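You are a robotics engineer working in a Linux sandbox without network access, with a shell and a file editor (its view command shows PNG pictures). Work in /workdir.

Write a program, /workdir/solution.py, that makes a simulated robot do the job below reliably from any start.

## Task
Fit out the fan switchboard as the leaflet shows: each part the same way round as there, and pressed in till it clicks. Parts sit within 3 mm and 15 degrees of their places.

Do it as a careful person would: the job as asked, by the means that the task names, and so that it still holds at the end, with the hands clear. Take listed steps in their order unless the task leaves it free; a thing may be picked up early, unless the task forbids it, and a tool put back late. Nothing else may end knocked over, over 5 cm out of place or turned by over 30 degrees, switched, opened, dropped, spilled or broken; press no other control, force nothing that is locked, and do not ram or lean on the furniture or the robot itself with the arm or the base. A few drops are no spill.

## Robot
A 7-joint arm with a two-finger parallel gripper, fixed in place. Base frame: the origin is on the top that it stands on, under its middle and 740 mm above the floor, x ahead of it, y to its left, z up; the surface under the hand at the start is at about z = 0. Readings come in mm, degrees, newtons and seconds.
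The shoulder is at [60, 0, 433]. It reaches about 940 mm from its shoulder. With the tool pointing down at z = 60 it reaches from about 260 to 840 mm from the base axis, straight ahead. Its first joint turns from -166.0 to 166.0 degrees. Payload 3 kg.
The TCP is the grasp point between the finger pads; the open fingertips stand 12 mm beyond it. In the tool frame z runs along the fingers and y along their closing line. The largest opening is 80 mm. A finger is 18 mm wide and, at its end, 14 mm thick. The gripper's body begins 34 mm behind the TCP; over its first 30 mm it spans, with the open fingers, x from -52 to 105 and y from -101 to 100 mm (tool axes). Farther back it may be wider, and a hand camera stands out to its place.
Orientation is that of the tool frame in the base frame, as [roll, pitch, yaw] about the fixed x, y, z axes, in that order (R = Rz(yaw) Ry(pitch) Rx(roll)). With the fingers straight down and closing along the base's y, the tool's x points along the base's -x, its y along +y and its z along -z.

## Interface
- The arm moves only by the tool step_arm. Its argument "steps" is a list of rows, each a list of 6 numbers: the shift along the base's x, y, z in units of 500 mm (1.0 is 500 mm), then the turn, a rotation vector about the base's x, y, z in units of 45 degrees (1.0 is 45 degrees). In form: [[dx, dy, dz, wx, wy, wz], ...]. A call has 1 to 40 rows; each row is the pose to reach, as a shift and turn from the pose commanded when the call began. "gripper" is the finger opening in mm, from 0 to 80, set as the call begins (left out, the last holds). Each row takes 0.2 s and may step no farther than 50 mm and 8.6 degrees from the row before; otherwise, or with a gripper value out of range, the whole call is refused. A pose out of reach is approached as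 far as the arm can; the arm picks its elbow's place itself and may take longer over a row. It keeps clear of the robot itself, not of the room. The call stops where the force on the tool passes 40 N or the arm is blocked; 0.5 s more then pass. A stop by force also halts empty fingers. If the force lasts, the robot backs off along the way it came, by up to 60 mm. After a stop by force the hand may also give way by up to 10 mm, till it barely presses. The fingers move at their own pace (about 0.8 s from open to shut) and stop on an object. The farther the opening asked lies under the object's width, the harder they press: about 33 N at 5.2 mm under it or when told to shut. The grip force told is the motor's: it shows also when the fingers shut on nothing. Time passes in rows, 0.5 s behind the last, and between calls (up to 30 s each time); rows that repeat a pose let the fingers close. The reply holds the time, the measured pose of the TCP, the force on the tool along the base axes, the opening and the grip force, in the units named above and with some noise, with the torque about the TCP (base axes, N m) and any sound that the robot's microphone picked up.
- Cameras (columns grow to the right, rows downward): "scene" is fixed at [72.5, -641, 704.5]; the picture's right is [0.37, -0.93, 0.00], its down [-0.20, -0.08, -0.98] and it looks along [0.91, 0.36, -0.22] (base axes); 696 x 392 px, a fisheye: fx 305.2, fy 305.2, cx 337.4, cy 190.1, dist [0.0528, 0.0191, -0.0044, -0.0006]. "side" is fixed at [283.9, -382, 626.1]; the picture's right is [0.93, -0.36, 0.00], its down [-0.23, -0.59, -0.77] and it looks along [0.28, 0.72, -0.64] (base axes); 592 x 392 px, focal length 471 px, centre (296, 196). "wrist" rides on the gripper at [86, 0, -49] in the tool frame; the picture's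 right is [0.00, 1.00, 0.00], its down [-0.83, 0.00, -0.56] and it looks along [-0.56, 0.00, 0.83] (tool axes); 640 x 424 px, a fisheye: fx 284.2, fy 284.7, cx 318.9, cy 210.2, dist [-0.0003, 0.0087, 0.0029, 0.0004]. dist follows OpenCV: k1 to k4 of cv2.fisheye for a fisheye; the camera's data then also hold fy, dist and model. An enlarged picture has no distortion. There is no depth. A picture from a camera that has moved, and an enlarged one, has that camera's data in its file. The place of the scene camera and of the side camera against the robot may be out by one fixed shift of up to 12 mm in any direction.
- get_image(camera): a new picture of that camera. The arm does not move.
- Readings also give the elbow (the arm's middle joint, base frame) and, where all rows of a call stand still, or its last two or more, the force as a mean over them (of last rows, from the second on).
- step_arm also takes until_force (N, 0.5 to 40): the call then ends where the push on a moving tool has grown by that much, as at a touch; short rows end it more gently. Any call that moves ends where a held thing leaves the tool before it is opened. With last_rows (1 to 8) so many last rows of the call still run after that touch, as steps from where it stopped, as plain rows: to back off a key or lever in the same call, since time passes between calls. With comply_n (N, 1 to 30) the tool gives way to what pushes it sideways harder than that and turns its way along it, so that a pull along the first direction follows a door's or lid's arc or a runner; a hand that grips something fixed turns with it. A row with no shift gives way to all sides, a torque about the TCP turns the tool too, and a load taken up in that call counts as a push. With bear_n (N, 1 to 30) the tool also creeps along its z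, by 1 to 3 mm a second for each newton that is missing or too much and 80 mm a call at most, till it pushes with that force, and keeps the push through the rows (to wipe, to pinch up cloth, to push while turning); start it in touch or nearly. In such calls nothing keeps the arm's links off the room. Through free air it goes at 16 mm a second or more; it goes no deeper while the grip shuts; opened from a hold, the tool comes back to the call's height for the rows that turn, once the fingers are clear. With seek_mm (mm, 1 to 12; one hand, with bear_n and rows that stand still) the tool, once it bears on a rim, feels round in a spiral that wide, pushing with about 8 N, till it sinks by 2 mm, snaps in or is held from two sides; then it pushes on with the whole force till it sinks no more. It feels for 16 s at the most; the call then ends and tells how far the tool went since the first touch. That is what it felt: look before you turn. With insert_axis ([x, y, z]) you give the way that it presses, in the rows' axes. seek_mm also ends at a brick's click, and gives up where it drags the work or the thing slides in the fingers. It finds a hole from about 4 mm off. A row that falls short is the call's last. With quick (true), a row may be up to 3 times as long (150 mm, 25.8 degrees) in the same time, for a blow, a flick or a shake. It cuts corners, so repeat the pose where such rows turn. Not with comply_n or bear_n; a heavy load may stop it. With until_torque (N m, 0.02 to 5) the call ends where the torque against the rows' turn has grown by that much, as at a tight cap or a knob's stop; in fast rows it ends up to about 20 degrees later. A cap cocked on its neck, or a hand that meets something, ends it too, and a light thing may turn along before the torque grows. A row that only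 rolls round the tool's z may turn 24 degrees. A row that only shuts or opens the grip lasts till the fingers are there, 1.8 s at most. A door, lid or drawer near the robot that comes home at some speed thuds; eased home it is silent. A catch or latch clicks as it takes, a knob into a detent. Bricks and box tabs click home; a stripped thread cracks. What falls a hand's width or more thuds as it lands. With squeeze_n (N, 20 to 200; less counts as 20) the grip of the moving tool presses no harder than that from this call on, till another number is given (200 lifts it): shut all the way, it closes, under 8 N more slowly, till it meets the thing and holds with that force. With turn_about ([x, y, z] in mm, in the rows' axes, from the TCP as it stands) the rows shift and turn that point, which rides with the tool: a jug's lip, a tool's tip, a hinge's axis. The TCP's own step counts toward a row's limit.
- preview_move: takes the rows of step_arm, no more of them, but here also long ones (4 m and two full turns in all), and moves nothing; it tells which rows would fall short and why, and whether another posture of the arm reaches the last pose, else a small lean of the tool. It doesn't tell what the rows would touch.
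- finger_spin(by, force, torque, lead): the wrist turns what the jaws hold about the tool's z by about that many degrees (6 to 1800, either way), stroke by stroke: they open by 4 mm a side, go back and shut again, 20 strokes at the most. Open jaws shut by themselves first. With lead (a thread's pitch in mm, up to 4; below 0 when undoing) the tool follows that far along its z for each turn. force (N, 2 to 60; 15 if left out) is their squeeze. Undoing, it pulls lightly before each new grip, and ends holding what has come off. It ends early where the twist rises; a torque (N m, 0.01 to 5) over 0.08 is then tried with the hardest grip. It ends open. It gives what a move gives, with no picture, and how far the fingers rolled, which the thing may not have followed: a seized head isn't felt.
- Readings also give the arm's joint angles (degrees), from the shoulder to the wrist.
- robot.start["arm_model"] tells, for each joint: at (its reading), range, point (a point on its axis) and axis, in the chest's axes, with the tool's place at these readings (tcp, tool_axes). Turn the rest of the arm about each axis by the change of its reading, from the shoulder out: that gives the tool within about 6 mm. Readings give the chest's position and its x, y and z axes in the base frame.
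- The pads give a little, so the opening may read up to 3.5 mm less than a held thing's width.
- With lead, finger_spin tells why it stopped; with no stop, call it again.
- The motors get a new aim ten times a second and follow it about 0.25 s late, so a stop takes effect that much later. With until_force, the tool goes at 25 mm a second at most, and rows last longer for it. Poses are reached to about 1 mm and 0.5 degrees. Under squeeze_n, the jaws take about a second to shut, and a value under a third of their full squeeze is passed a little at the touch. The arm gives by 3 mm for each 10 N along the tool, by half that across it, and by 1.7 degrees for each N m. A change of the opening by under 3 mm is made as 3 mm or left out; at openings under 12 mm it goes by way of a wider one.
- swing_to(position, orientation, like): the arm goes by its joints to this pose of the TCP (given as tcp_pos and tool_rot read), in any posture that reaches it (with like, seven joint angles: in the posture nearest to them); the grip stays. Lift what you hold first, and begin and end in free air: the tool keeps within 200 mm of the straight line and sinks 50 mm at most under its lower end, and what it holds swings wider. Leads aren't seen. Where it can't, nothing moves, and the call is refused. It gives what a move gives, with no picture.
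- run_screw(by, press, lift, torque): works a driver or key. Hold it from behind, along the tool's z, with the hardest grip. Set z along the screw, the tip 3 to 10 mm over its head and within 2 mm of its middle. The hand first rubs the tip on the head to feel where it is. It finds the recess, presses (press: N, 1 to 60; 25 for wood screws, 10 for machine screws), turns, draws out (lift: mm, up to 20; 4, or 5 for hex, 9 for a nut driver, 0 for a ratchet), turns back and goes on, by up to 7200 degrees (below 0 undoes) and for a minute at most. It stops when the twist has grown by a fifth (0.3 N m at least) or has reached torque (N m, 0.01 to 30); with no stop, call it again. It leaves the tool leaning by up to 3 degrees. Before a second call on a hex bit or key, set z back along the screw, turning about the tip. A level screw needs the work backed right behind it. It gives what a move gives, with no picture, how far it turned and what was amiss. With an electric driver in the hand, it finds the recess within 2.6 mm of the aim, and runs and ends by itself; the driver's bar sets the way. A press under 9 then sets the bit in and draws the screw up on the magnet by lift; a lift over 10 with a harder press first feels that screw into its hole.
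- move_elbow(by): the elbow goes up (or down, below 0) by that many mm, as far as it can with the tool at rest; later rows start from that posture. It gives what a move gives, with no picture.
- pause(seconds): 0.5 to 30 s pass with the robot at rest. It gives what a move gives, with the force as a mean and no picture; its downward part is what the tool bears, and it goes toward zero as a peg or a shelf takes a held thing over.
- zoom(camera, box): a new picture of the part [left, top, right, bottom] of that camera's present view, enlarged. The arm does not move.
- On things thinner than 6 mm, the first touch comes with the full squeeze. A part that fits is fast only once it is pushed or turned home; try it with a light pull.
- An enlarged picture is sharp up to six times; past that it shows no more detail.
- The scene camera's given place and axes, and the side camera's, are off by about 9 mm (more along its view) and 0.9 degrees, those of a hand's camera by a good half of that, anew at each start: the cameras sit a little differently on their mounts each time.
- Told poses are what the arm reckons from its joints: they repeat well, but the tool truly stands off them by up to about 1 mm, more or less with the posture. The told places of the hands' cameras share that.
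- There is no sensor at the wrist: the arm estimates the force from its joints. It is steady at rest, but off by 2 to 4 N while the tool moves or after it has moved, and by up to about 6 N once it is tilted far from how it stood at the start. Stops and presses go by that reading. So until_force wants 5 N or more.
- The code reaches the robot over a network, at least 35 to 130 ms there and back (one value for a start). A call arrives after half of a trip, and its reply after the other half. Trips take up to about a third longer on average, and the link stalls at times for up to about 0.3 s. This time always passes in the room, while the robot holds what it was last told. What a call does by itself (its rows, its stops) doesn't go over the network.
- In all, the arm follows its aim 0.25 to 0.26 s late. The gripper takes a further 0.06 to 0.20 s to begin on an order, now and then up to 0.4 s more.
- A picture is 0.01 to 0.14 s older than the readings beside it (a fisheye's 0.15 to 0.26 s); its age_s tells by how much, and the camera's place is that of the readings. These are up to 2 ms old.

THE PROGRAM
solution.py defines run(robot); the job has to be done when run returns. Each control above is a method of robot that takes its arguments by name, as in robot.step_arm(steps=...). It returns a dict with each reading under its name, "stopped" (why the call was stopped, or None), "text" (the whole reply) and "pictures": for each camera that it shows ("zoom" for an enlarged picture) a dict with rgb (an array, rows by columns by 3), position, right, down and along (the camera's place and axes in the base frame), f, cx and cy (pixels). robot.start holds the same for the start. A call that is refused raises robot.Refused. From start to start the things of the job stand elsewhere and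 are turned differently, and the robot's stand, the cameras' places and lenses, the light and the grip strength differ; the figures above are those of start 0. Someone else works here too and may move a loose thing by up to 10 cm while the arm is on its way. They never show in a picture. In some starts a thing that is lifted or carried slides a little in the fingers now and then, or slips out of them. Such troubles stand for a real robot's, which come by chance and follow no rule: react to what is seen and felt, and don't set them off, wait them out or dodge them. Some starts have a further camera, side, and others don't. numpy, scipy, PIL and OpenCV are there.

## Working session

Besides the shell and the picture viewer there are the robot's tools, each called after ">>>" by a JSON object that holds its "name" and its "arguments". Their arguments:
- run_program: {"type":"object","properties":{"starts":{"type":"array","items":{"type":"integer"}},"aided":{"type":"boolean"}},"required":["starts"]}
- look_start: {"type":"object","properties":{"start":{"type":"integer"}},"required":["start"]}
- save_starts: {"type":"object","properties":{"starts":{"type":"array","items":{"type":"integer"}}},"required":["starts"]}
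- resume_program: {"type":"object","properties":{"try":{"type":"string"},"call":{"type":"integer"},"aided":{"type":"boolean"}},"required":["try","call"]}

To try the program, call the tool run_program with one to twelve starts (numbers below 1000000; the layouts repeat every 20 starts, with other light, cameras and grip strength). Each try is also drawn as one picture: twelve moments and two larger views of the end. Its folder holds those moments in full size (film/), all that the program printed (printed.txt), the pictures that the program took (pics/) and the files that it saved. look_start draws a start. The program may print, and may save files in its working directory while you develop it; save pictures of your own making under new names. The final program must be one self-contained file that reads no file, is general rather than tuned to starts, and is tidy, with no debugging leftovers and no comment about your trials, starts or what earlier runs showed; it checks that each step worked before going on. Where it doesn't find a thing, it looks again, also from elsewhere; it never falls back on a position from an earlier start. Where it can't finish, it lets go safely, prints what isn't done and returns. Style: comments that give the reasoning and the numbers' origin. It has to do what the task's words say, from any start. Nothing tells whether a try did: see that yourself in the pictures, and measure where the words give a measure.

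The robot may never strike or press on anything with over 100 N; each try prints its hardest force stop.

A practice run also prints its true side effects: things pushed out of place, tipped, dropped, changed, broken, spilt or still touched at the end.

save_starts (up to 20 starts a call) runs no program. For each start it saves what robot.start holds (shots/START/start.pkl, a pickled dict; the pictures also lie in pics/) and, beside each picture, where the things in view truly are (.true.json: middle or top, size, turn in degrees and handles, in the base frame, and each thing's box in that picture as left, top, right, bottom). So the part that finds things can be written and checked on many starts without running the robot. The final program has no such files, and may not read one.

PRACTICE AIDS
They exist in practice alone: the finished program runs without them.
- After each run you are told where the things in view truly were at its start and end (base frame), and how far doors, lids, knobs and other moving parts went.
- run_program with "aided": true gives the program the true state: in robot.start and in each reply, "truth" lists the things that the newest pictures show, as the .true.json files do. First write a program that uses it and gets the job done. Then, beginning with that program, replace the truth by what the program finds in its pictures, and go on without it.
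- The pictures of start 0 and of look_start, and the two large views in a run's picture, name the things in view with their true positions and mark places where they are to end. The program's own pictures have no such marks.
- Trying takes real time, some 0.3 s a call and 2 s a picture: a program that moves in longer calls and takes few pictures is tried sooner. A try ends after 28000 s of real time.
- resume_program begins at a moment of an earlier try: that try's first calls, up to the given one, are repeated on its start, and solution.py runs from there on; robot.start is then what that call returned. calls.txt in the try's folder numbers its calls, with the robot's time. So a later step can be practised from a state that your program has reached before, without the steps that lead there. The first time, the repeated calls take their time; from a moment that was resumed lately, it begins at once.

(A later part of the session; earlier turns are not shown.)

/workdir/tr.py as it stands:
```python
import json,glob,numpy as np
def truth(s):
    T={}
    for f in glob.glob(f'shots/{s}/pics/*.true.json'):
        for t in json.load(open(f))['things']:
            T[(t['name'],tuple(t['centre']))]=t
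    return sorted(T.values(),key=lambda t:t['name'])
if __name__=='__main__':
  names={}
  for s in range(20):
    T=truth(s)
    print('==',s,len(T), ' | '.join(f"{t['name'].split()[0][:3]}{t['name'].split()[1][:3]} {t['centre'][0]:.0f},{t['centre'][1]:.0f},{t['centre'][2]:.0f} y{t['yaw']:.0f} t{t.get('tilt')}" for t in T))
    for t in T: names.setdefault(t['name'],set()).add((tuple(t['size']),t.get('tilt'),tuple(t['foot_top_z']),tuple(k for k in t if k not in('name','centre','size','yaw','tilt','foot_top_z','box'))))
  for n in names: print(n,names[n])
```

```bash
cd /workdir; sed -i "s/{t\['name'\].split()\[0\]\[:3\]}{t\['name'\].split()\[1\]\[:3\]}/{''.join(w[:3] for w in t['name'].split()[:2])}/" tr.py; python3 tr.py | tail -n +9
```

```text
== 8 14 bladim 62,-265,8 y104 t0 | blureg 34,-428,8 y-19 t0 | crefan 8,-225,20 y8 t0 | fanswi 350,-283,23 y180 t0 | grefus 646,-295,8 y-78 t90 | gredim 393,-432,11 y33 t83 | ivofus 534,-359,11 y34 t83 | lea 350,-582,133 y180 t0 | redind 692,-386,11 y76 t83 | whisoc 137,-366,15 y154 t0 | whiswi 660,-230,11 y5 t83 | whiswi 426,-155,11 y57 t83 | whiswi 244,-171,11 y-108 t83 | whiswi 502,-439,11 y-55 t83
== 9 14 bladim 234,-123,8 y-98 t0 | blureg 442,-97,8 y-177 t0 | crefan 311,264,20 y89 t0 | fanswi 448,118,23 y-135 t0 | grefus 624,97,8 y4 t90 | gredim 255,95,11 y43 t83 | ivofus 584,512,11 y65 t83 | lea 606,-144,133 y-135 t0 | redind 584,330,11 y-145 t83 | whisoc 233,182,15 y110 t0 | whiswi 741,87,11 y109 t83 | whiswi 707,232,11 y64 t83 | whiswi 703,368,11 y87 t83 | whiswi 445,331,11 y39 t83
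== 10 14 bladim 342,-179,8 y-3 t0 | blureg 261,-281,8 y34 t0 | crefan 255,133,20 y-123 t0 | fanswi 448,47,23 y-135 t0 | grefus 634,81,8 y159 t90 | gredim 310,-96,11 y-146 t83 | ivofus 342,281,11 y154 t83 | lea 650,-168,133 y-135 t0 | redind 408,241,11 y79 t83 | whisoc 549,-61,15 y-62 t0 | whiswi 577,179,11 y21 t83 | whiswi 318,87,11 y106 t83 | whiswi 597,384,11 y103 t83 | whiswi 786,316,11 y170 t83
== 11 12 bladim 401,10,8 y-24 t0 | blureg 212,-16,8 y-118 t0 | crefan 394,-70,20 y-137 t0 | grefus 741,322,8 y-95 t90 | gredim 530,30,12 y121 t88 | ivofus 659,449,11 y-114 t83 | redind 663,238,11 y-139 t83 | whisoc 269,-156,15 y-169 t0 | whiswi 619,353,11 y-139 t83 | whiswi 370,268,11 y65 t83 | whiswi 759,445,11 y-107 t83 | whiswi 430,415,11 y36 t83
== 12 13 bladim 353,-80,8 y-8 t0 | blureg 394,-374,8 y-130 t0 | crefan 124,-408,20 y-146 t0 | fanswi 450,-233,23 y180 t0 | grefus 502,-379,8 y-99 t90 | gredim 129,-255,11 y-73 t83 | ivofus 684,-260,11 y-158 t83 | redind 659,-42,11 y31 t83 | whisoc 238,-275,15 y157 t0 | whiswi 790,-257,11 y145 t83 | whiswi 497,-75,11 y100 t83 | whiswi 279,-368,11 y-138 t83 | whiswi 666,-134,11 y-178 t83
== 13 14 bladim 442,-149,8 y139 t0 | blureg 223,-38,8 y59 t0 | crefan 542,-82,20 y-146 t0 | fanswi 483,83,23 y-135 t0 | grefus 479,262,8 y93 t90 | gredim 380,-128,11 y111 t83 | ivofus 844,107,11 y-49 t83 | lea 694,-129,133 y-135 t0 | redind 713,136,11 y24 t83 | whisoc 669,56,15 y-72 t0 | whiswi 376,313,11 y-173 t83 | whiswi 776,221,11 y-175 t83 | whiswi 604,-1,11 y-157 t83 | whiswi 583,268,11 y-40 t83
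== 14 13 bladim 288,135,8 y-177 t0 | blureg 441,-183,8 y43 t0 | crefan 261,-32,20 y159 t0 | fanswi 448,47,23 y-135 t0 | grefus 440,204,8 y-94 t90 | gredim 363,224,11 y60 t83 | ivofus 564,273,11 y21 t83 | redind 617,194,11 y-159 t83 | whisoc 527,-82,15 y180 t0 | whiswi 712,280,11 y-66 t83 | whiswi 663,124,11 y-96 t83 | whiswi 715,182,11 y-10 t83 | whiswi 500,237,11 y-26 t83
== 15 15 bladim 195,-201,8 y-162 t0 | blureg 187,109,8 y139 t0 | crefan 342,-187,20 y75 t0 | fanswi 448,47,23 y-135 t0 | grefus 578,172,8 y68 t90 | gredim 247,-160,11 y148 t83 | ivofus 737,279,11 y129 t83 | lea 659,-164,133 y-135 t0 | redind 776,105,11 y172 t83 | redscr 98,-260,12 y-135 t0 | whisoc 488,-110,15 y167 t0 | whiswi 304,141,11 y157 t83 | whiswi 462,340,11 y-32 t83 | whiswi 640,99,11 y1 t83 | whiswi 424,195,11 y145 t83
== 16 14 bladim 318,175,8 y7 t0 | blureg 257,-84,8 y-67 t0 | crefan 290,5,20 y-88 t0 | fanswi 448,118,23 y-135 t0 | grefus 630,86,8 y107 t90 | gredim 301,-177,11 y74 t83 | ivofus 606,360,11 y75 t83 | lea 644,-93,133 y-136 t0 | redind 781,155,11 y136 t83 | whisoc 231,59,15 y-14 t0 | whiswi 520,374,11 y11 t83 | whiswi 271,214,11 y-117 t83 | whiswi 411,-64,11 y-85 t83 | whiswi 719,319,11 y138 t83
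== 17 14 bladim 44,382,8 y61 t0 | blureg 440,125,8 y129 t0 | crefan 219,240,20 y-93 t0 | fanswi 233,450,23 y-90 t0 | grefus 247,774,8 y93 t90 | gredim 296,178,11 y168 t83 | ivofus 86,742,11 y-146 t83 | lea 513,425,133 y-85 t0 | redind 328,761,11 y152 t83 | whisoc 55,306,15 y-28 t0 | whiswi 59,533,11 y-124 t83 | whiswi 243,697,11 y137 t83 | whiswi 151,627,11 y-82 t83 | whiswi 321,668,11 y114 t83
== 18 13 bladim 221,-97,8 y-148 t0 | blureg 113,-330,8 y132 t0 | crefan 175,-258,20 y-6 t0 | grefus 547,-185,8 y-146 t90 | gredim 26,-216,11 y48 t83 | ivofus 531,-366,11 y-97 t83 | lea 337,-577,133 y-179 t0 | redind 621,-480,11 y179 t83 | whisoc 65,-464,15 y-127 t0 | whiswi 429,-422,11 y-95 t83 | whiswi 412,-166,11 y74 t83 | whiswi 577,-115,11 y29 t83 | whiswi 659,-271,11 y-148 t83
== 19 13 bladim 491,-48,8 y49 t0 | blureg 566,33,8 y-40 t0 | crefan 336,-74,20 y-38 t0 | fanswi 448,118,23 y-135 t0 | grefus 726,406,8 y-173 t90 | gredim 270,135,11 y87 t83 | ivofus 775,275,11 y105 t83 | redind 638,399,11 y89 t83 | whisoc 439,-81,15 y-125 t0 | whiswi 673,314,11 y55 t83 | whiswi 639,93,11 y134 t83 | whiswi 532,362,11 y-43 t83 | whiswi 689,222,11 y-32 t83
black dimmer knob {((18.0, 18.0, 16.0), 0, (0.0, 16.0), ())}
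blue regulator knob {((29.0, 29.0, 16.0), 0, (0.0, 16.0), ())}
cream fan regulator {((46.0, 45.0, 40.0), 0, (0.0, 40.0), ())}
green fuse carrier {((16.0, 32.0, 26.0), 90, (0.0, 16.0), ())}
grey dimmer module {((23.0, 45.0, 40.0), 83, (-2.0, 25.0), ()), ((23.0, 45.0, 40.0), 88, (-1.0, 24.0), ())}
ivory fuse holder {((23.0, 45.0, 30.0), 83, (-2.0, 24.0), ())}
red indicator module {((23.0, 45.0, 34.0), 83, (-2.0, 24.0), ())}
white socket module {((46.0, 45.0, 30.0), 0, (0.0, 30.0), ())}
white switch module {((23.0, 45.0, 35.0), 83, (-2.0, 25.0), ())}
fan switchboard {((220.0, 160.0, 46.0), 0, (0.0, 46.0), ())}
red scrap tray {((100.0, 80.0, 24.0), 0, (0.0, 24.0), ())}
leaflet {((420.0, 193.0, 265.0), 0, (0.0, 265.0), ())}
```

View /workdir/v/sheet_wrist0.png

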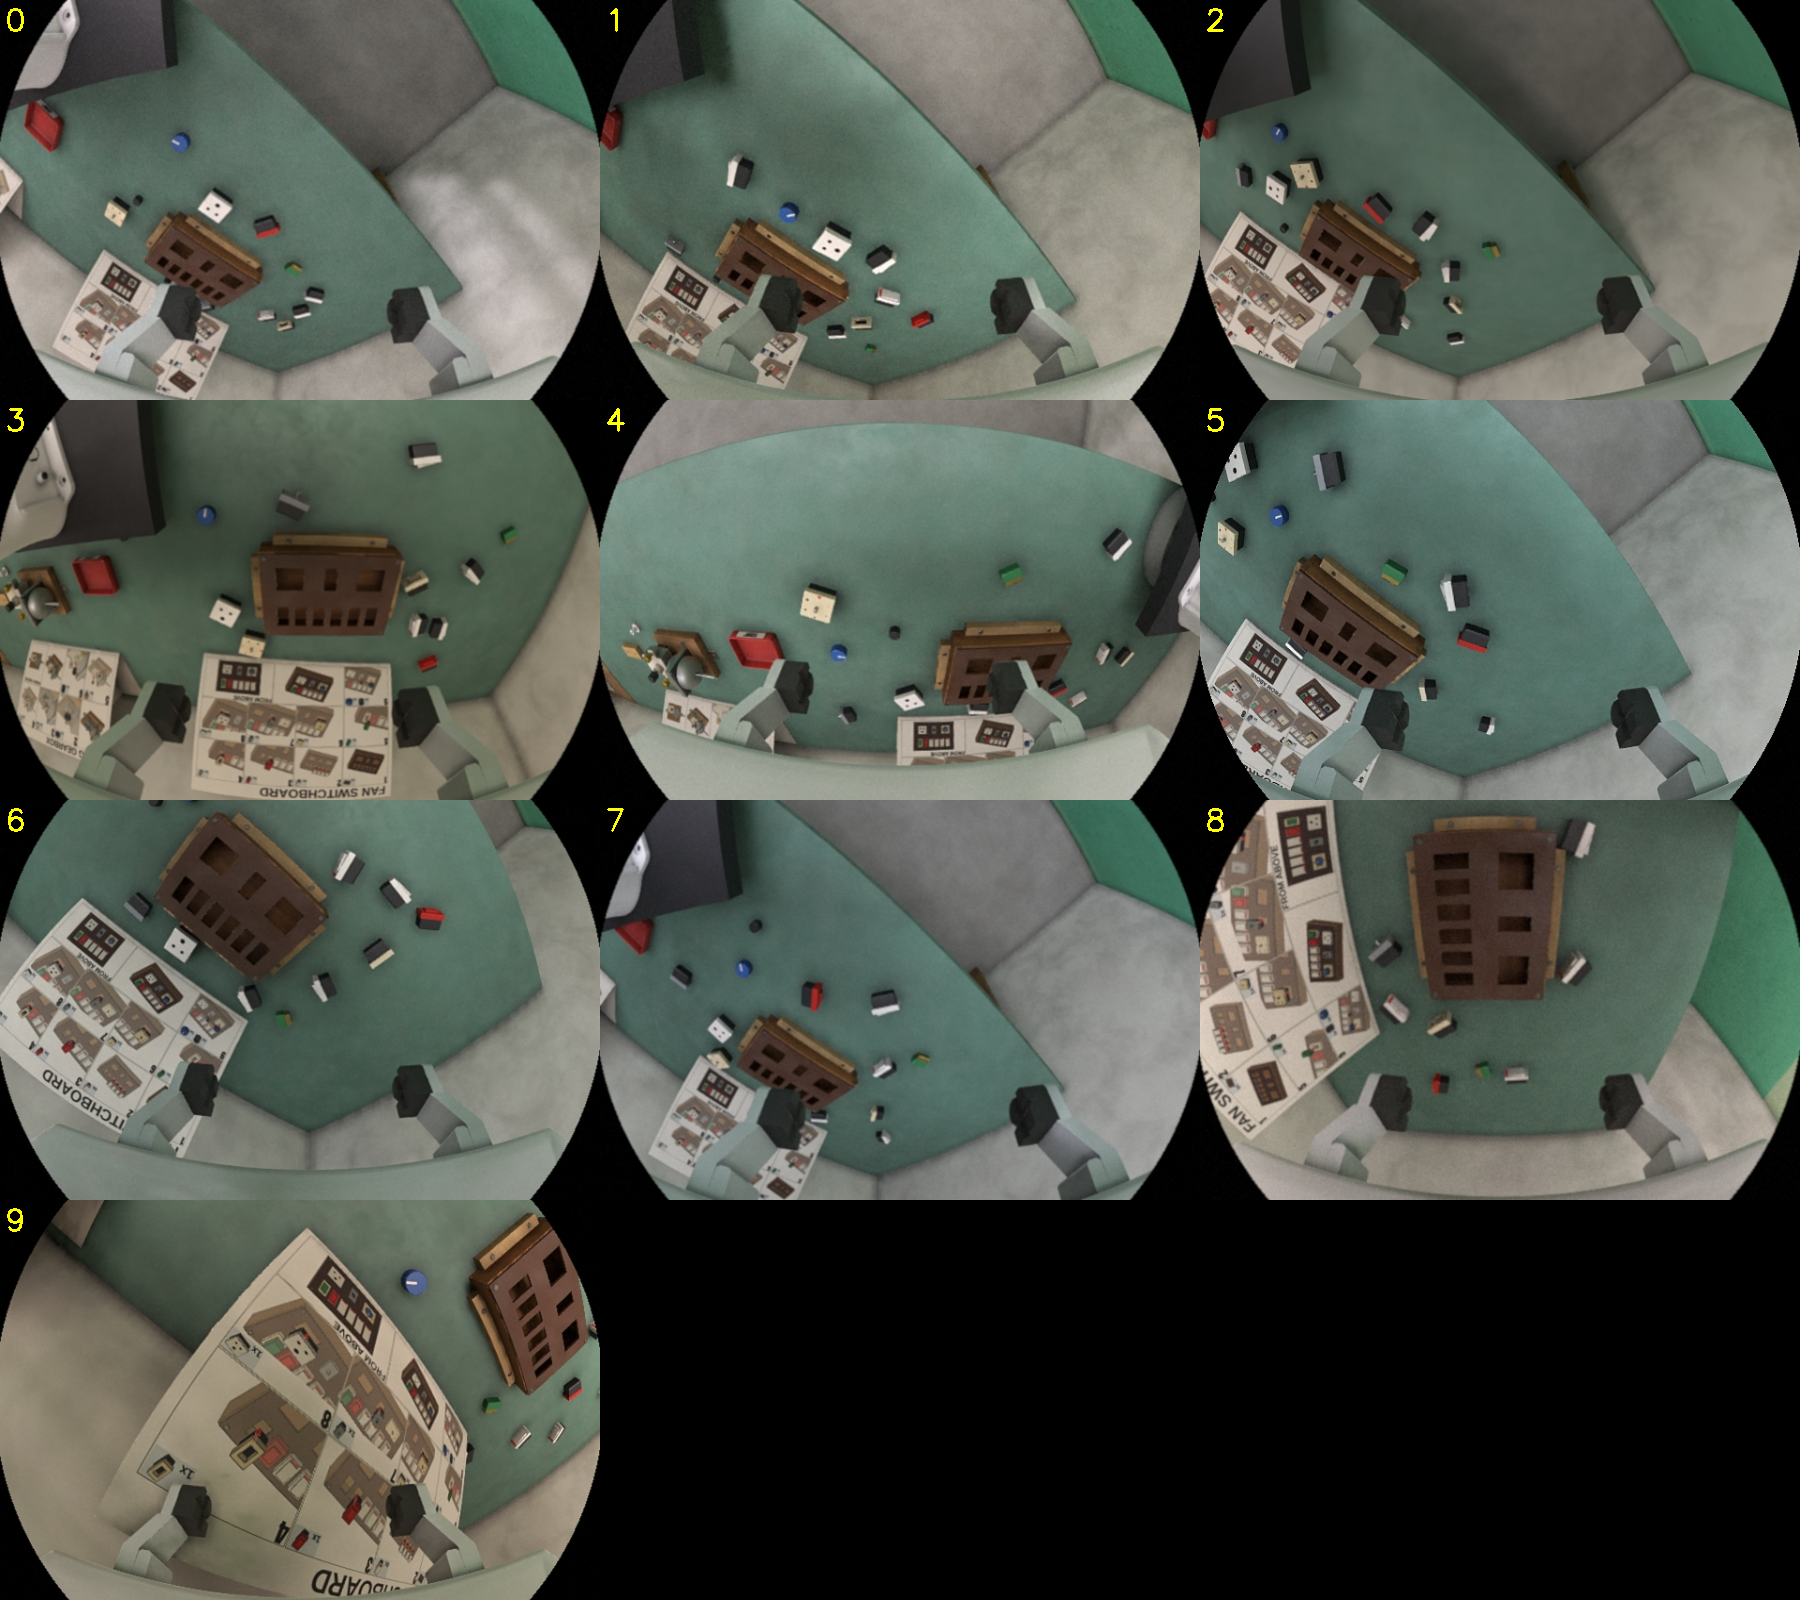

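```bash
cd /workdir; cat > base.py <<'E'
import numpy as np, cv2, pickle, json
from scipy.spatial.transform import Rotation as Rot
def Rof(r): return Rot.from_euler('xyz', r['tool_rot'], degrees=True).as_matrix()
def unit(v): v=np.asarray(v,float); return v/np.linalg.norm(v)
def down(xdir):
    x=unit([xdir[0],xdir[1],0]); z=np.array([0,0,-1.]); return np.c_[x,np.cross(z,x),z]
def rv(axis,deg): return Rot.from_rotvec(unit(axis)*np.radians(deg)).as_matrix()
class A:
    def __init__(s,robot):
        s.r=robot; s.last=robot.start; s.n=0; s.log=[]
    @property
    def p(s): return np.array(s.last['tcp_pos'],float)
    @property
    def R(s): return Rof(s.last)
    def rows(s,p,R,mm=45,deg=8):
        d=np.asarray(p,float)-s.p; w=Rot.from_matrix(R@s.R.T).as_rotvec(degrees=True)
        n=max(1,int(np.ceil(max(np.linalg.norm(d)/mm,np.linalg.norm(w)/deg))))
        return [list(d*k/n/500)+list(w*k/n/45) for k in range(1,n+1)]
    def go(s,p,R=None,mm=45,deg=8,hold=1,**kw):
        R=s.R if R is None else R
        rows=s.rows(p,R,mm,deg); rows+= [rows[-1]]*hold
        s.last=s.r.step_arm(steps=rows[:40],**kw)
        e=s.p-p; er=Rot.from_matrix(s.R@R.T).as_rotvec(degrees=True)
        print('go',np.round(p,1),'err',e.round(1),er.round(1),'F',s.last['wrist_force'],'w',s.last['width'],s.last['stopped'],'t',s.last['clock'])
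        return s.last
    def snap(s,name,box=None,cam='wrist'):
        r=s.r.get_image(camera=cam) if box is None else s.r.zoom(camera=cam,box=box)
        pic=r['pictures'][cam if box is None else 'zoom']
        cv2.imwrite(name+'.png',pic['rgb'][:,:,::-1])
        pickle.dump(dict(pic=pic,tcp=s.p,R=s.R,truth=r.get('truth')),open(name+'.pkl','wb'))
        return r
CAM=np.array([86,0,-49.])
def campose(c,along,right):
    along=unit(along); right=unit(right-along*np.dot(along,right)); dn=np.cross(along,right)
    Rc=np.c_[right,dn,along]
    Rt=np.c_[[0,1,0],[-0.8262,0,-0.5633],[-0.5633,0,0.8262]]
    R=Rc@Rt.T; u,_,v=np.linalg.svd(R); R=u@v
    return np.asarray(c)-R@CAM,R
E
cat > p1.py <<'E'
def run(robot):
    a=A(robot)
    print(robot.start.keys()); print(robot.start.get('truth'))
    n=np.array([0,.81,.59]); c=np.array([350,-582,133.])
    p,R=campose(c+n*300+[0,0,40],[0,-.75,-.66],np.array([1,0,0.]))
    print(p,R)
    r=a.go(p,R); print(r['text']); print(r.keys(), r['pictures'].keys())
    r=a.go(p,R)
    r=a.snap('lf'); print(r['text'],r.keys())
    r=a.snap('lf_z0',[120,60,520,360]); print(r['text'],{k:(v if k!='rgb' else v.shape) for k,v in r['pictures']['zoom'].items()})
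    k=1
    for y in (80,160,240):
        for x in (130,225,320,415):
            r=a.snap(f'lf_z{k}',[x,y,x+120,y+100]);k+=1
    print(r['text'],{k:(v if k!='rgb' else v.shape) for k,v in r['pictures']['zoom'].items()})
E
cat base.py p1.py > solution.py
```

```text
(no output)
```

>>> {"name": "run_program", "arguments": {"starts": [8], "aided": true}}

```text
start 8: the program ran to its end; ended at 6 s after 16 calls; force stops 0; side effects: none; picture: runs/003_start8/film.png
truly, at the start (base frame, mm): white switch module middle [660.0, -230.0, 11.0], turned 5.0 degrees; white switch module middle [426.0, -155.0, 11.0], turned 57.0 degrees; white switch module middle [244.0, -171.0, 11.0], turned -108.0 degrees; white switch module middle [502.0, -439.0, 11.0], turned -55.0 degrees; red indicator module middle [692.0, -386.0, 11.0], turned 76.0 degrees; ivory fuse holder middle [534.0, -359.0, 11.0], turned 34.0 degrees; cream fan regulator middle [8.0, -225.0, 20.0], turned 8.0 degrees; grey dimmer module middle [393.0, -432.0, 11.0], turned 33.0 degrees; white socket module middle [137.0, -366.0, 15.0], turned 154.0 degrees; green fuse carrier middle [646.0, -295.0, 8.0], turned -78.0 degrees; blue regulator knob middle [34.0, -428.0, 8.0], turned -19.0 degrees; black dimmer knob middle [62.0, -265.0, 8.0], turned 104.0 degrees; fan switchboard middle [350.0, -283.0, 23.0], turned 180.0 degrees; leaflet middle [350.0, -582.0, 133.0], turned 180.0 degrees
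truly, at the end (base frame, mm): white switch module middle [660.0, -230.0, 11.0], turned 5.0 degrees; white switch module middle [426.0, -155.0, 11.0], turned 57.0 degrees; white switch module middle [244.0, -171.0, 11.0], turned -108.0 degrees; white switch module middle [502.0, -439.0, 11.0], turned -55.0 degrees; red indicator module middle [692.0, -386.0, 11.0], turned 76.0 degrees; ivory fuse holder middle [534.0, -359.0, 11.0], turned 34.0 degrees; cream fan regulator middle [8.0, -225.0, 20.0], turned 8.0 degrees; grey dimmer module middle [393.0, -432.0, 11.0], turned 33.0 degrees; white socket module middle [137.0, -366.0, 15.0], turned 154.0 degrees; green fuse carrier middle [646.0, -295.0, 8.0], turned -78.0 degrees; blue regulator knob middle [34.0, -428.0, 8.0], turned -19.0 degrees; black dimmer knob middle [62.0, -265.0, 8.0], turned 104.0 degrees; leaflet middle [350.0, -582.0, 133.0], turned 180.0 degrees; fan switchboard middle [350.0, -283.0, 23.0], turned 180.0 degrees
w': 154.0, 'tilt': 0, 'foot_top_z': [0.0, 30.0]}, {'name': 'green fuse carrier', 'centre': [646.0, -295.0, 8.0], 'size': [16.0, 32.0, 26.0], 'yaw': -78.0, 'tilt': 90, 'foot_top_z': [0.0, 16.0]}, {'name': 'blue regulator knob', 'centre': [34.0, -428.0, 8.0], 'size': [29.0, 29.0, 16.0], 'yaw': -19.0, 'tilt': 0, 'foot_top_z': [0.0, 16.0]}, {'name': 'black dimmer knob', 'centre': [62.0, -265.0, 8.0], 'size': [18.0, 18.0, 16.0], 'yaw': 104.0, 'tilt': 0, 'foot_top_z': [0.0, 16.0]}, {'name': 'fan switchboard', 'centre': [350.0, -283.0, 23.0], 'size': [220.0, 160.0, 46.0], 'yaw': 180.0, 'tilt': 0, 'foot_top_z': [0.0, 46.0]}, {'name': 'leaflet', 'centre': [350.0, -582.0, 133.0], 'size': [420.0, 193.0, 265.0], 'yaw': 180.0, 'tilt': 0, 'foot_top_z': [0.0, 265.0]}]
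[ 350.         -434.46856154  323.87044285] [[ 0.00000000e+00  1.00000000e+00  3.10629276e-16]
 [ 9.68729672e-01  2.15101197e-16 -2.48118567e-01]
 [-2.48118567e-01 -2.73378136e-17 -9.68729672e-01]]
go [ 350.  -434.5  323.9] err [ 0.2 -0.1  0.5] [-0.   0.  -0.2] F [-0.9, -0.3, -0.7] w 80.0 None t 3.2
clock: 3.2
tcp_pos: [350.2, -434.6, 324.4]
tool_rot: [180.0, 14.4, 89.8]
wrist_force: [-0.9, -0.3, -0.7]
torque: [-0.13, -0.01, 0.03]
width: 80.0
finger_force: 0.0
joint angles: [-57.5, 0.3, 2.1, 139.2, -16.7, 29.7, 48.4]
elbow: [108.1, -69.1, 749.0]
joints allow a turn about the tool's z of: [70.0, -250.0]
chest position: [0.0, 0.1, 433.0]
chest axes: [[1.0, 0.0, 0.0], [0.0, 1.0, 0.0], [0.0, 0.0, 1.0]]
dict_keys(['stopped', 'text', 'clock', 'tcp_pos', 'tool_rot', 'wrist_force', 'torque', 'width', 'finger_force', 'joint angles', 'elbow', "joints allow a turn about the tool's z of", 'chest position', 'chest axes', 'truth', 'pictures']) dict_keys([])
go [ 350.  -434.5  323.9] err [ 0.   0.2 -0.8] [-0.  0. -0.] F [-0.3, -0.7, -0.5] w 80.0 None t 4.2
taken dict_keys(['stopped', 'text', 'taken', 'truth', 'pictures'])
1.18 times; it has an f, cx and cy of its own {'position': array([ 350.8, -337.4,  349. ]), 'right': array([ 1.0e+00, -7.0e-04, -1.9e-03]), 'down': array([ 0.0009, -0.6613,  0.7501]), 'along': array([-0.0019, -0.7501, -0.6613]), 'f': 334.6, 'cx': 317.3, 'cy': 320.3, 'age_s': 0.226, 'rgb': (640, 640, 3)}
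3.28 times; it has an f, cx and cy of its own {'position': array([ 350.8, -337.4,  349. ]), 'right': array([ 1.0e+00, -7.0e-04, -1.8e-03]), 'down': array([ 0.0009, -0.6613,  0.7501]), 'along': array([-0.0018, -0.7501, -0.6613]), 'f': 932.7, 'cx': -329.6, 'cy': -21.8, 'age_s': 0.223, 'rgb': (640, 640, 3)}
```

```bash
cd /workdir; ls runs/003_start8 runs/003_start8/pics | head -60; cat runs/003_start8/calls.txt
```

```text
runs/003_start8:
calls.txt
film
film.png
lf.pkl
lf.png
lf_z0.pkl
lf_z0.png
lf_z1.pkl
lf_z1.png
lf_z10.pkl
lf_z10.png
lf_z11.pkl
lf_z11.png
lf_z12.pkl
lf_z12.png
lf_z2.pkl
lf_z2.png
lf_z3.pkl
lf_z3.png
lf_z4.pkl
lf_z4.png
lf_z5.pkl
lf_z5.png
lf_z6.pkl
lf_z6.png
lf_z7.pkl
lf_z7.png
lf_z8.pkl
lf_z8.png
lf_z9.pkl
lf_z9.png
pics
printed.txt
solution.py

runs/003_start8/pics:
000_scene.json
000_scene.png
000_side.json
000_side.png
000_wrist.json
000_wrist.png
003_wrist.json
003_wrist.png
004_zoom.json
004_zoom.png
005_zoom.json
005_zoom.png
006_zoom.json
006_zoom.png
007_zoom.json
007_zoom.png
008_zoom.json
008_zoom.png
009_zoom.json
009_zoom.png
011_zoom.json
011_zoom.png
012_zoom.json
1 3.2 s step_arm
2 4.2 s step_arm
3 4.3 s get_image
4 4.4 s zoom
5 4.6 s zoom
6 4.7 s zoom
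7 4.8 s zoom
8 5.0 s zoom
9 5.1 s zoom
10 5.3 s zoom
11 5.4 s zoom
12 5.5 s zoom
13 5.7 s zoom
14 5.8 s zoom
15 6.0 s zoom
16 6.1 s zoom
```

View /workdir/runs/003_start8/lf_z0.png

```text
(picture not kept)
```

```bash
cd /workdir; python3 -c "
import cv2,numpy as np
I=[cv2.imread(f'runs/003_start8/lf_z{k}.png') for k in range(1,13)]
M=np.vstack([np.hstack(I[i*4:i*4+4]) for i in range(3)])[::-1,::-1]
M=np.clip(M*1.5,0,255).astype(np.uint8)
cv2.imwrite('v/a.png',cv2.resize(M,None,fx=.75,fy=.75,interpolation=cv2.INTER_AREA))
"
```

```text
(no output)
```

View /workdir/v/a.png

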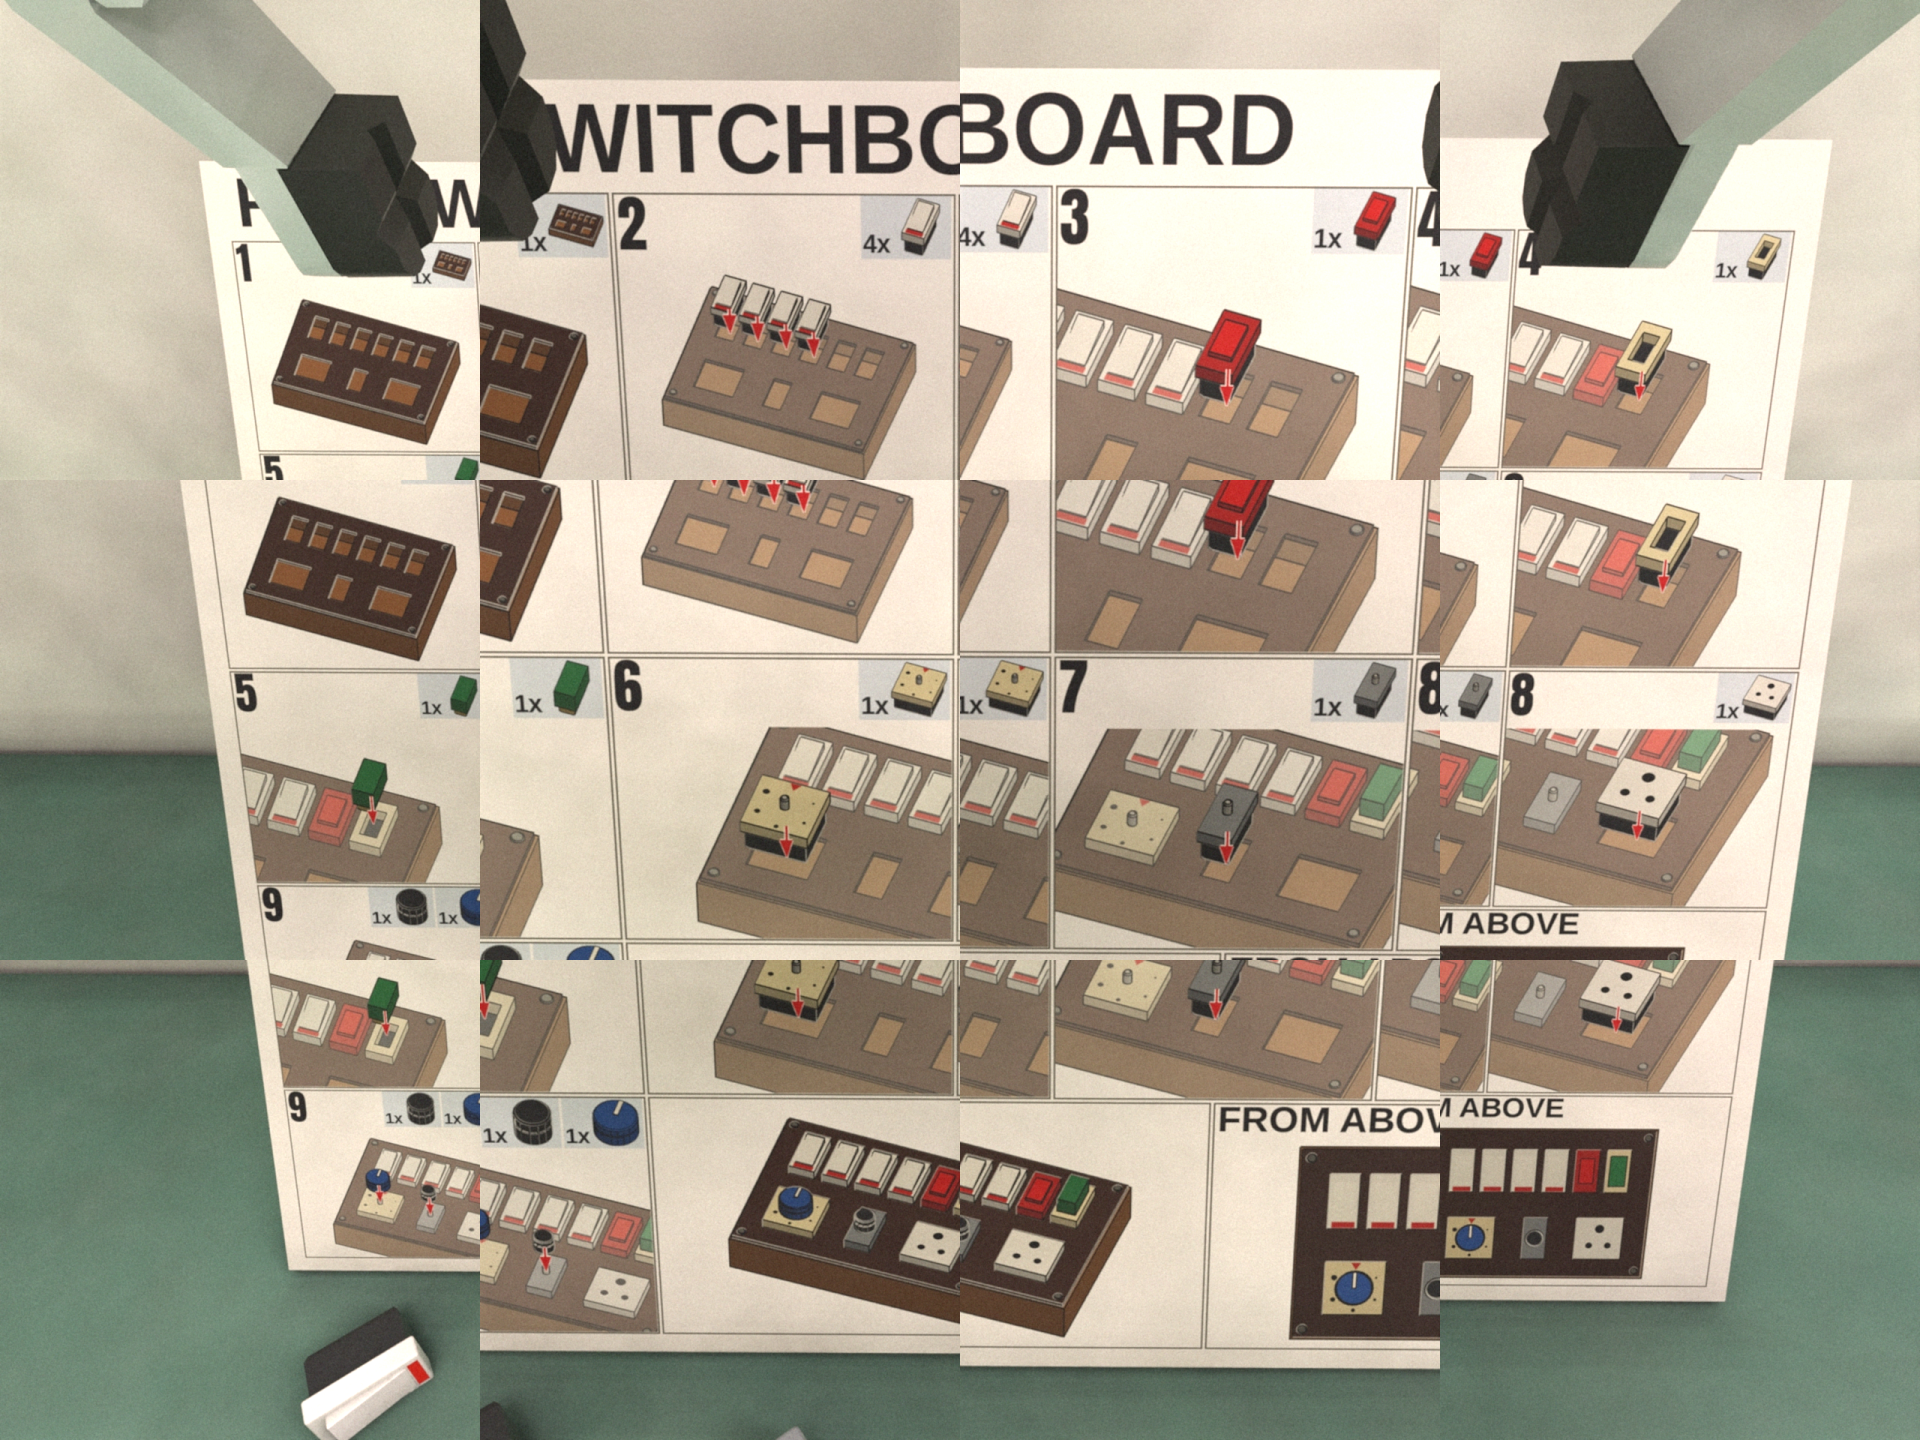

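```bash
cd /workdir; cat > p2.py <<'E'
def proj(pic,P):
    d=np.asarray(P,float)-pic['position']; x,y,z=d@pic['right'],d@pic['down'],d@pic['along']
    if pic.get('model')=='fisheye':
        r=np.hypot(x,y); t=np.arctan2(r,z); k=pic['dist']; td=t*(1+k[0]*t**2+k[1]*t**4+k[2]*t**6+k[3]*t**8)
        return np.array([pic['cx']+pic['f']*td*x/r,pic['cy']+pic['fy']*td*y/r])
    return np.array([pic['cx']+pic['f']*x/z,pic['cy']+pic['f']*y/z])
def box(c,h): return [int(c[0]-h),int(c[1]-h),int(c[0]+h),int(c[1]+h)]
def run(robot):
    a=A(robot)
    cam=robot.start['pictures']['side']
    p=cam['position']+cam['along']*560
    z=cam['down']; y=cam['along']; x=np.cross(y,z)
    R=np.c_[x,y,z]; u,_,v=np.linalg.svd(R); R=u@v
    p=p+z*60
    for k,ang in enumerate([0,90,180]):
        Rk=R@rv([0,0,1],-ang)
        r=robot.preview_move(steps=[a.rows(p,Rk,9999,999)[0]]); print(r['text']); print({k:v for k,v in r.items() if k not in('text','truth')})
        a.go(p,Rk); r=a.go(p,Rk); print(r['text'])
        a.snap(f'h{k}',box([296,196],150),'side')
        a.snap(f'hz{k}',box(proj(cam,p-z*20),60),'side')
        a.go(p,Rk,gripper=0,hold=5)
        a.snap(f'hc{k}',box(proj(cam,p-z*10),40),'side')
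        a.snap(f'hw{k}',[220,230,420,420])
        a.go(p,Rk,gripper=80,hold=5)
E
cat base.py p2.py > solution.py
```

```text
(no output)
```

>>> {"name": "run_program", "arguments": {"starts": [0]}}

```text
start 0: the program ran to its end; ended at 25 s after 27 calls; force stops 0; side effects: none; picture: runs/004_start0/film.png
truly, at the start (base frame, mm): white switch module middle [760.0, 284.0, 11.0], turned 22.0 degrees; white switch module middle [659.0, 405.0, 11.0], turned 156.0 degrees; white switch module middle [649.0, 39.0, 11.0], turned -114.0 degrees; white switch module middle [732.0, 375.0, 11.0], turned -154.0 degrees; red indicator module middle [446.0, 306.0, 11.0], turned -159.0 degrees; ivory fuse holder middle [816.0, 334.0, 11.0], turned 32.0 degrees; cream fan regulator middle [413.0, -14.0, 20.0], turned -43.0 degrees; grey dimmer module middle [728.0, 116.0, 11.0], turned 25.0 degrees; white socket module middle [392.0, 219.0, 15.0], turned 48.0 degrees; green fuse carrier middle [564.0, 355.0, 8.0], turned 138.0 degrees; blue regulator knob middle [275.0, 173.0, 8.0], turned 148.0 degrees; black dimmer knob middle [391.0, 45.0, 8.0], turned 174.0 degrees
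truly, at the end (base frame, mm): white switch module middle [760.0, 284.0, 11.0], turned 22.0 degrees; white switch module middle [659.0, 405.0, 11.0], turned 156.0 degrees; white switch module middle [649.0, 39.0, 11.0], turned -114.0 degrees; white switch module middle [732.0, 375.0, 11.0], turned -154.0 degrees; red indicator module middle [446.0, 306.0, 11.0], turned -159.0 degrees; ivory fuse holder middle [816.0, 334.0, 11.0], turned 32.0 degrees; cream fan regulator middle [413.0, -14.0, 20.0], turned -43.0 degrees; grey dimmer module middle [728.0, 116.0, 11.0], turned 25.0 degrees; white socket module middle [392.0, 219.0, 15.0], turned 48.0 degrees; green fuse carrier middle [564.0, 355.0, 8.0], turned 138.0 degrees; blue regulator knob middle [275.0, 173.0, 8.0], turned 148.0 degrees; black dimmer knob middle [391.0, 45.0, 8.0], turned 174.0 degrees; fan switchboard middle [554.0, 153.0, 23.0], turned -135.0 degrees; red scrap tray middle [204.0, -154.0, 12.0], turned -135.0 degrees; leaflet middle [765.0, -58.0, 133.0], turned -135.0 degrees
one t 2.9
go [427.7 -15.1 223.7] err [0.1 0.9 0.3] [ 0.  -0.1  0.1] F [-2.4, -0.5, -0.6] w 80.1 None t 3.9
clock: 3.9
tcp_pos: [427.8, -14.2, 224.0]
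tool_rot: [-140.6, 0.1, 158.7]
wrist_force: [-2.4, -0.5, -0.6]
torque: [-0.14, -0.08, 0.1]
width: 80.1
finger_force: 0.0
joint angles: [28.3, 6.2, -17.6, 147.4, -38.1, 56.3, 61.7]
elbow: [169.8, 30.8, 739.0]
joints allow a turn about the tool's z of: [60.0, -270.0]
chest position: [-0.0, -0.1, 432.9]
chest axes: [[1.0, 0.0, 0.0], [0.0, 1.0, 0.0], [0.0, 0.0, 1.0]]
go [427.7 -15.1 223.7] err [ 0.3 -0.2 -0.4] [-0.1  0.3 -0.2] F [-2.4, -0.2, -0.4] w 0.0 None t 5.9
go [427.7 -15.1 223.7] err [0.1 0.2 0.2] [ 0.  -0.1  0.2] F [-2.3, 0.3, -0.5] w 79.8 None t 7.9
every row is in reach
{'stopped': None, 'every row is in reach': '', 'pictures': {}}
go [427.7 -15.1 223.7] err [ 0.2  0.1 -0.5] [ 0.  -0.1 -0.1] F [-1.0, -0.9, -0.9] w 79.8 None t 11.2
go [427.7 -15.1 223.7] err [ 0.3 -0.1  0.3] [-0.1  0.1  0.1] F [-1.2, -0.6, -0.9] w 79.8 None t 12.2
clock: 12.2
tcp_pos: [428.0, -15.2, 224.0]
tool_rot: [179.9, -39.6, -111.2]
wrist_force: [-1.2, -0.6, -0.9]
torque: [-0.17, 0.07, 0.07]
width: 79.8
finger_force: 0.0
joint angles: [23.6, 6.2, -13.0, 147.2, -38.5, 56.9, -28.2]
elbow: [172.0, 28.8, 739.0]
joints allow a turn about the tool's z of: [150.0, -180.0]
chest position: [-0.0, -0.1, 432.9]
chest axes: [[1.0, 0.0, 0.0], [0.0, 1.0, 0.0], [0.0, 0.0, 1.0]]
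go [427.7 -15.1 223.7] err [-0.8 -0.3  0.2] [-0.1  0.1  0.1] F [-0.9, -0.7, -0.8] w 0.0 None t 14.2
go [427.7 -15.1 223.7] err [0.4 0.1 0.1] [ 0.  -0.1 -0.3] F [-1.3, -1.7, -0.3] w 79.4 None t 16.2
every row is in reach
{'stopped': None, 'every row is in reach': '', 'pictures': {}}
go [427.7 -15.1 223.7] err [ 0.1  0.6 -0.5] [-0.2  0.1  0.1] F [-1.6, 0.8, -0.7] w 79.4 None t 19.5
go [427.7 -15.1 223.7] err [-0.6 -0.8  0.2] [ 0.4 -0.3 -0. ] F [-2.0, 0.5, -0.3] w 79.4 None t 20.5
clock: 20.5
tcp_pos: [427.1, -15.9, 223.9]
tool_rot: [141.0, -0.1, -21.4]
wrist_force: [-2.0, 0.5, -0.3]
torque: [-0.36, -0.05, 0.19]
width: 79.4
finger_force: 0.1
joint angles: [18.9, 5.6, -8.7, 147.6, -38.9, 56.5, -117.9]
elbow: [170.0, 25.0, 740.0]
joints allow a turn about the tool's z of: [240.0, -90.0]
chest position: [-0.0, -0.1, 432.9]
chest axes: [[1.0, 0.0, 0.0], [0.0, 1.0, 0.0], [0.0, 0.0, 1.0]]
go [427.7 -15.1 223.7] err [0.3 0.7 0.2] [-0.1  0.1 -0. ] F [-1.9, -0.3, -0.2] w 0.0 None t 22.5
go [427.7 -15.1 223.7] err [ 0.2 -0.4  0.1] [-0.   0.2 -0. ] F [-1.9, 0.1, -0.2] w 79.4 None t 24.5
```

```bash
cd /workdir; cat > geo.py <<'E'
import numpy as np,cv2,pickle
def proj(pic,P):
    d=np.asarray(P,float)-pic['position']; x,y,z=d@pic['right'],d@pic['down'],d@pic['along']
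    if pic.get('model')=='fisheye':
        r=np.hypot(x,y); t=np.arctan2(r,z); k=pic['dist']; td=t*(1+k[0]*t**2+k[1]*t**4+k[2]*t**6+k[3]*t**8)
        return np.stack([pic['cx']+pic['f']*td*x/r,pic['cy']+pic['fy']*td*y/r],-1)
    return np.stack([pic['cx']+pic['f']*x/z,pic['cy']+pic['f']*y/z],-1)
def tile(ims,n,out,s=1,gain=1):
    ims=[cv2.imread(i) if isinstance(i,str) else i for i in ims]
    h,w=ims[0].shape[:2]; ims=[cv2.resize(i,(w,h)) for i in ims]
    while len(ims)%n: ims.append(np.zeros_like(ims[0]))
    M=np.vstack([np.hstack(ims[i:i+n]) for i in range(0,len(ims),n)])
    if gain!=1: M=(255*(M/255.)**(1/gain)).astype(np.uint8)
    cv2.imwrite(out,cv2.resize(M,None,fx=s,fy=s,interpolation=cv2.INTER_AREA))
E
python3 -c "
from geo import *
d='runs/004_start0/'
tile([d+f'{n}{k}.png' for n in ('h','hz','hc') for k in range(3)],3,'v/a.png',.9)
"
```

```text
(no output)
```

View /workdir/v/a.png

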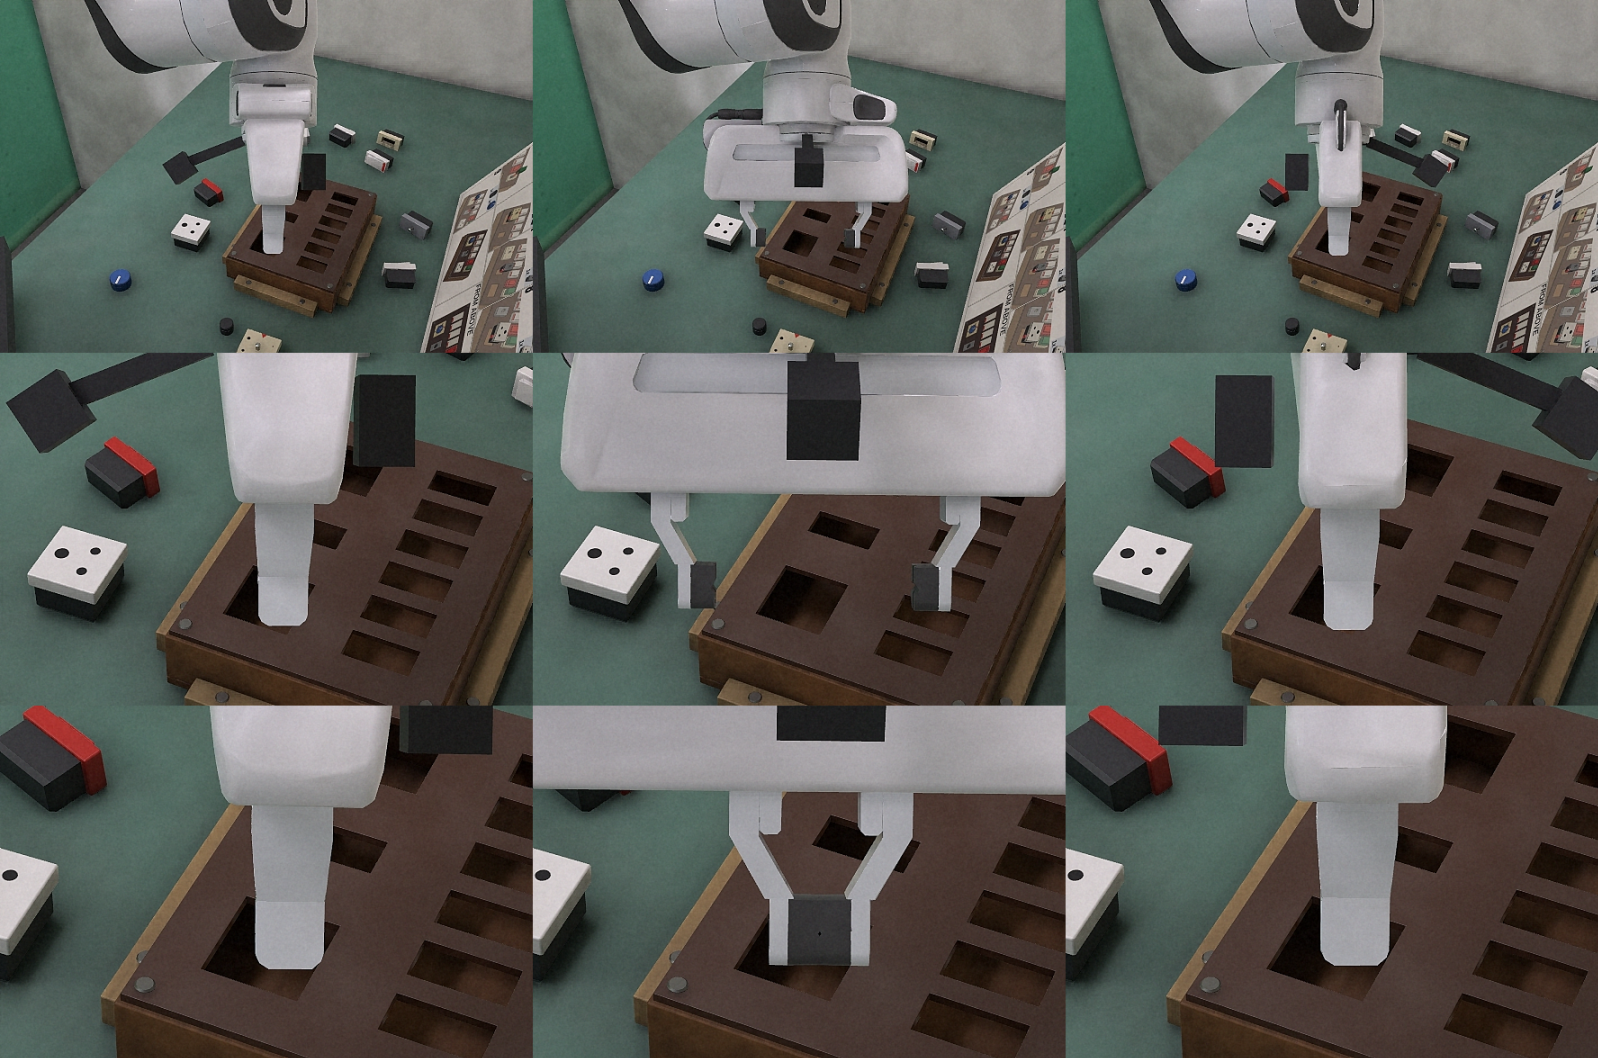

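```bash
cd /workdir; cat >> base.py <<'E'
def proj(pic,P):
    d=np.asarray(P,float)-pic['position']; x,y,z=d@pic['right'],d@pic['down'],d@pic['along']
    if pic.get('model')=='fisheye':
        r=np.hypot(x,y); t=np.arctan2(r,z); k=pic['dist']; td=t*(1+k[0]*t**2+k[1]*t**4+k[2]*t**6+k[3]*t**8)
        return np.array([pic['cx']+pic['f']*td*x/r,pic['cy']+pic['fy']*td*y/r])
    return np.array([pic['cx']+pic['f']*x/z,pic['cy']+pic['f']*y/z])
def box(c,h): return [int(c[0]-h),int(c[1]-h),int(c[0]+h),int(c[1]+h)]
def view(a,T,az,el,dist):
    # camera looks at T from azimuth az (direction it looks), el below horizon
    h=np.array([np.cos(np.radians(az)),np.sin(np.radians(az)),0])
    along=h*np.cos(np.radians(el))-np.array([0,0,1])*np.sin(np.radians(el))
    right=np.cross([0,0,1],h)
    return campose(np.asarray(T)-along*dist,along,right)
E
cat > p3.py <<'E'
def run(robot):
    a=A(robot)
    T={}
    for t in robot.start['truth']:
        c=np.array(t['centre']); 
        if t['name'] not in T or abs(np.hypot(*c[:2])-520)<abs(np.hypot(*T[t['name']]['centre'][:2])-520): T[t['name']]=t
    for n,t in T.items():
        if n in('leaflet','red scrap tray'): continue
        c=np.array(t['centre'],float); az0=np.degrees(np.arctan2(c[1],c[0]))
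        big=n=='fan switchboard'
        for k,(daz,el) in enumerate([(0,88),(0,45),(-75,50),(75,50)]):
            p,R=view(a,c,az0+daz,el,300 if big else 240)
            if p[2]<120: print('low',p); continue
            a.go(p,R,hold=3)
            a.snap(n.replace(' ','_')+str(k),box([319,210],130 if big else 42))
E
cat base.py p3.py > solution.py
```

```text
(no output)
```

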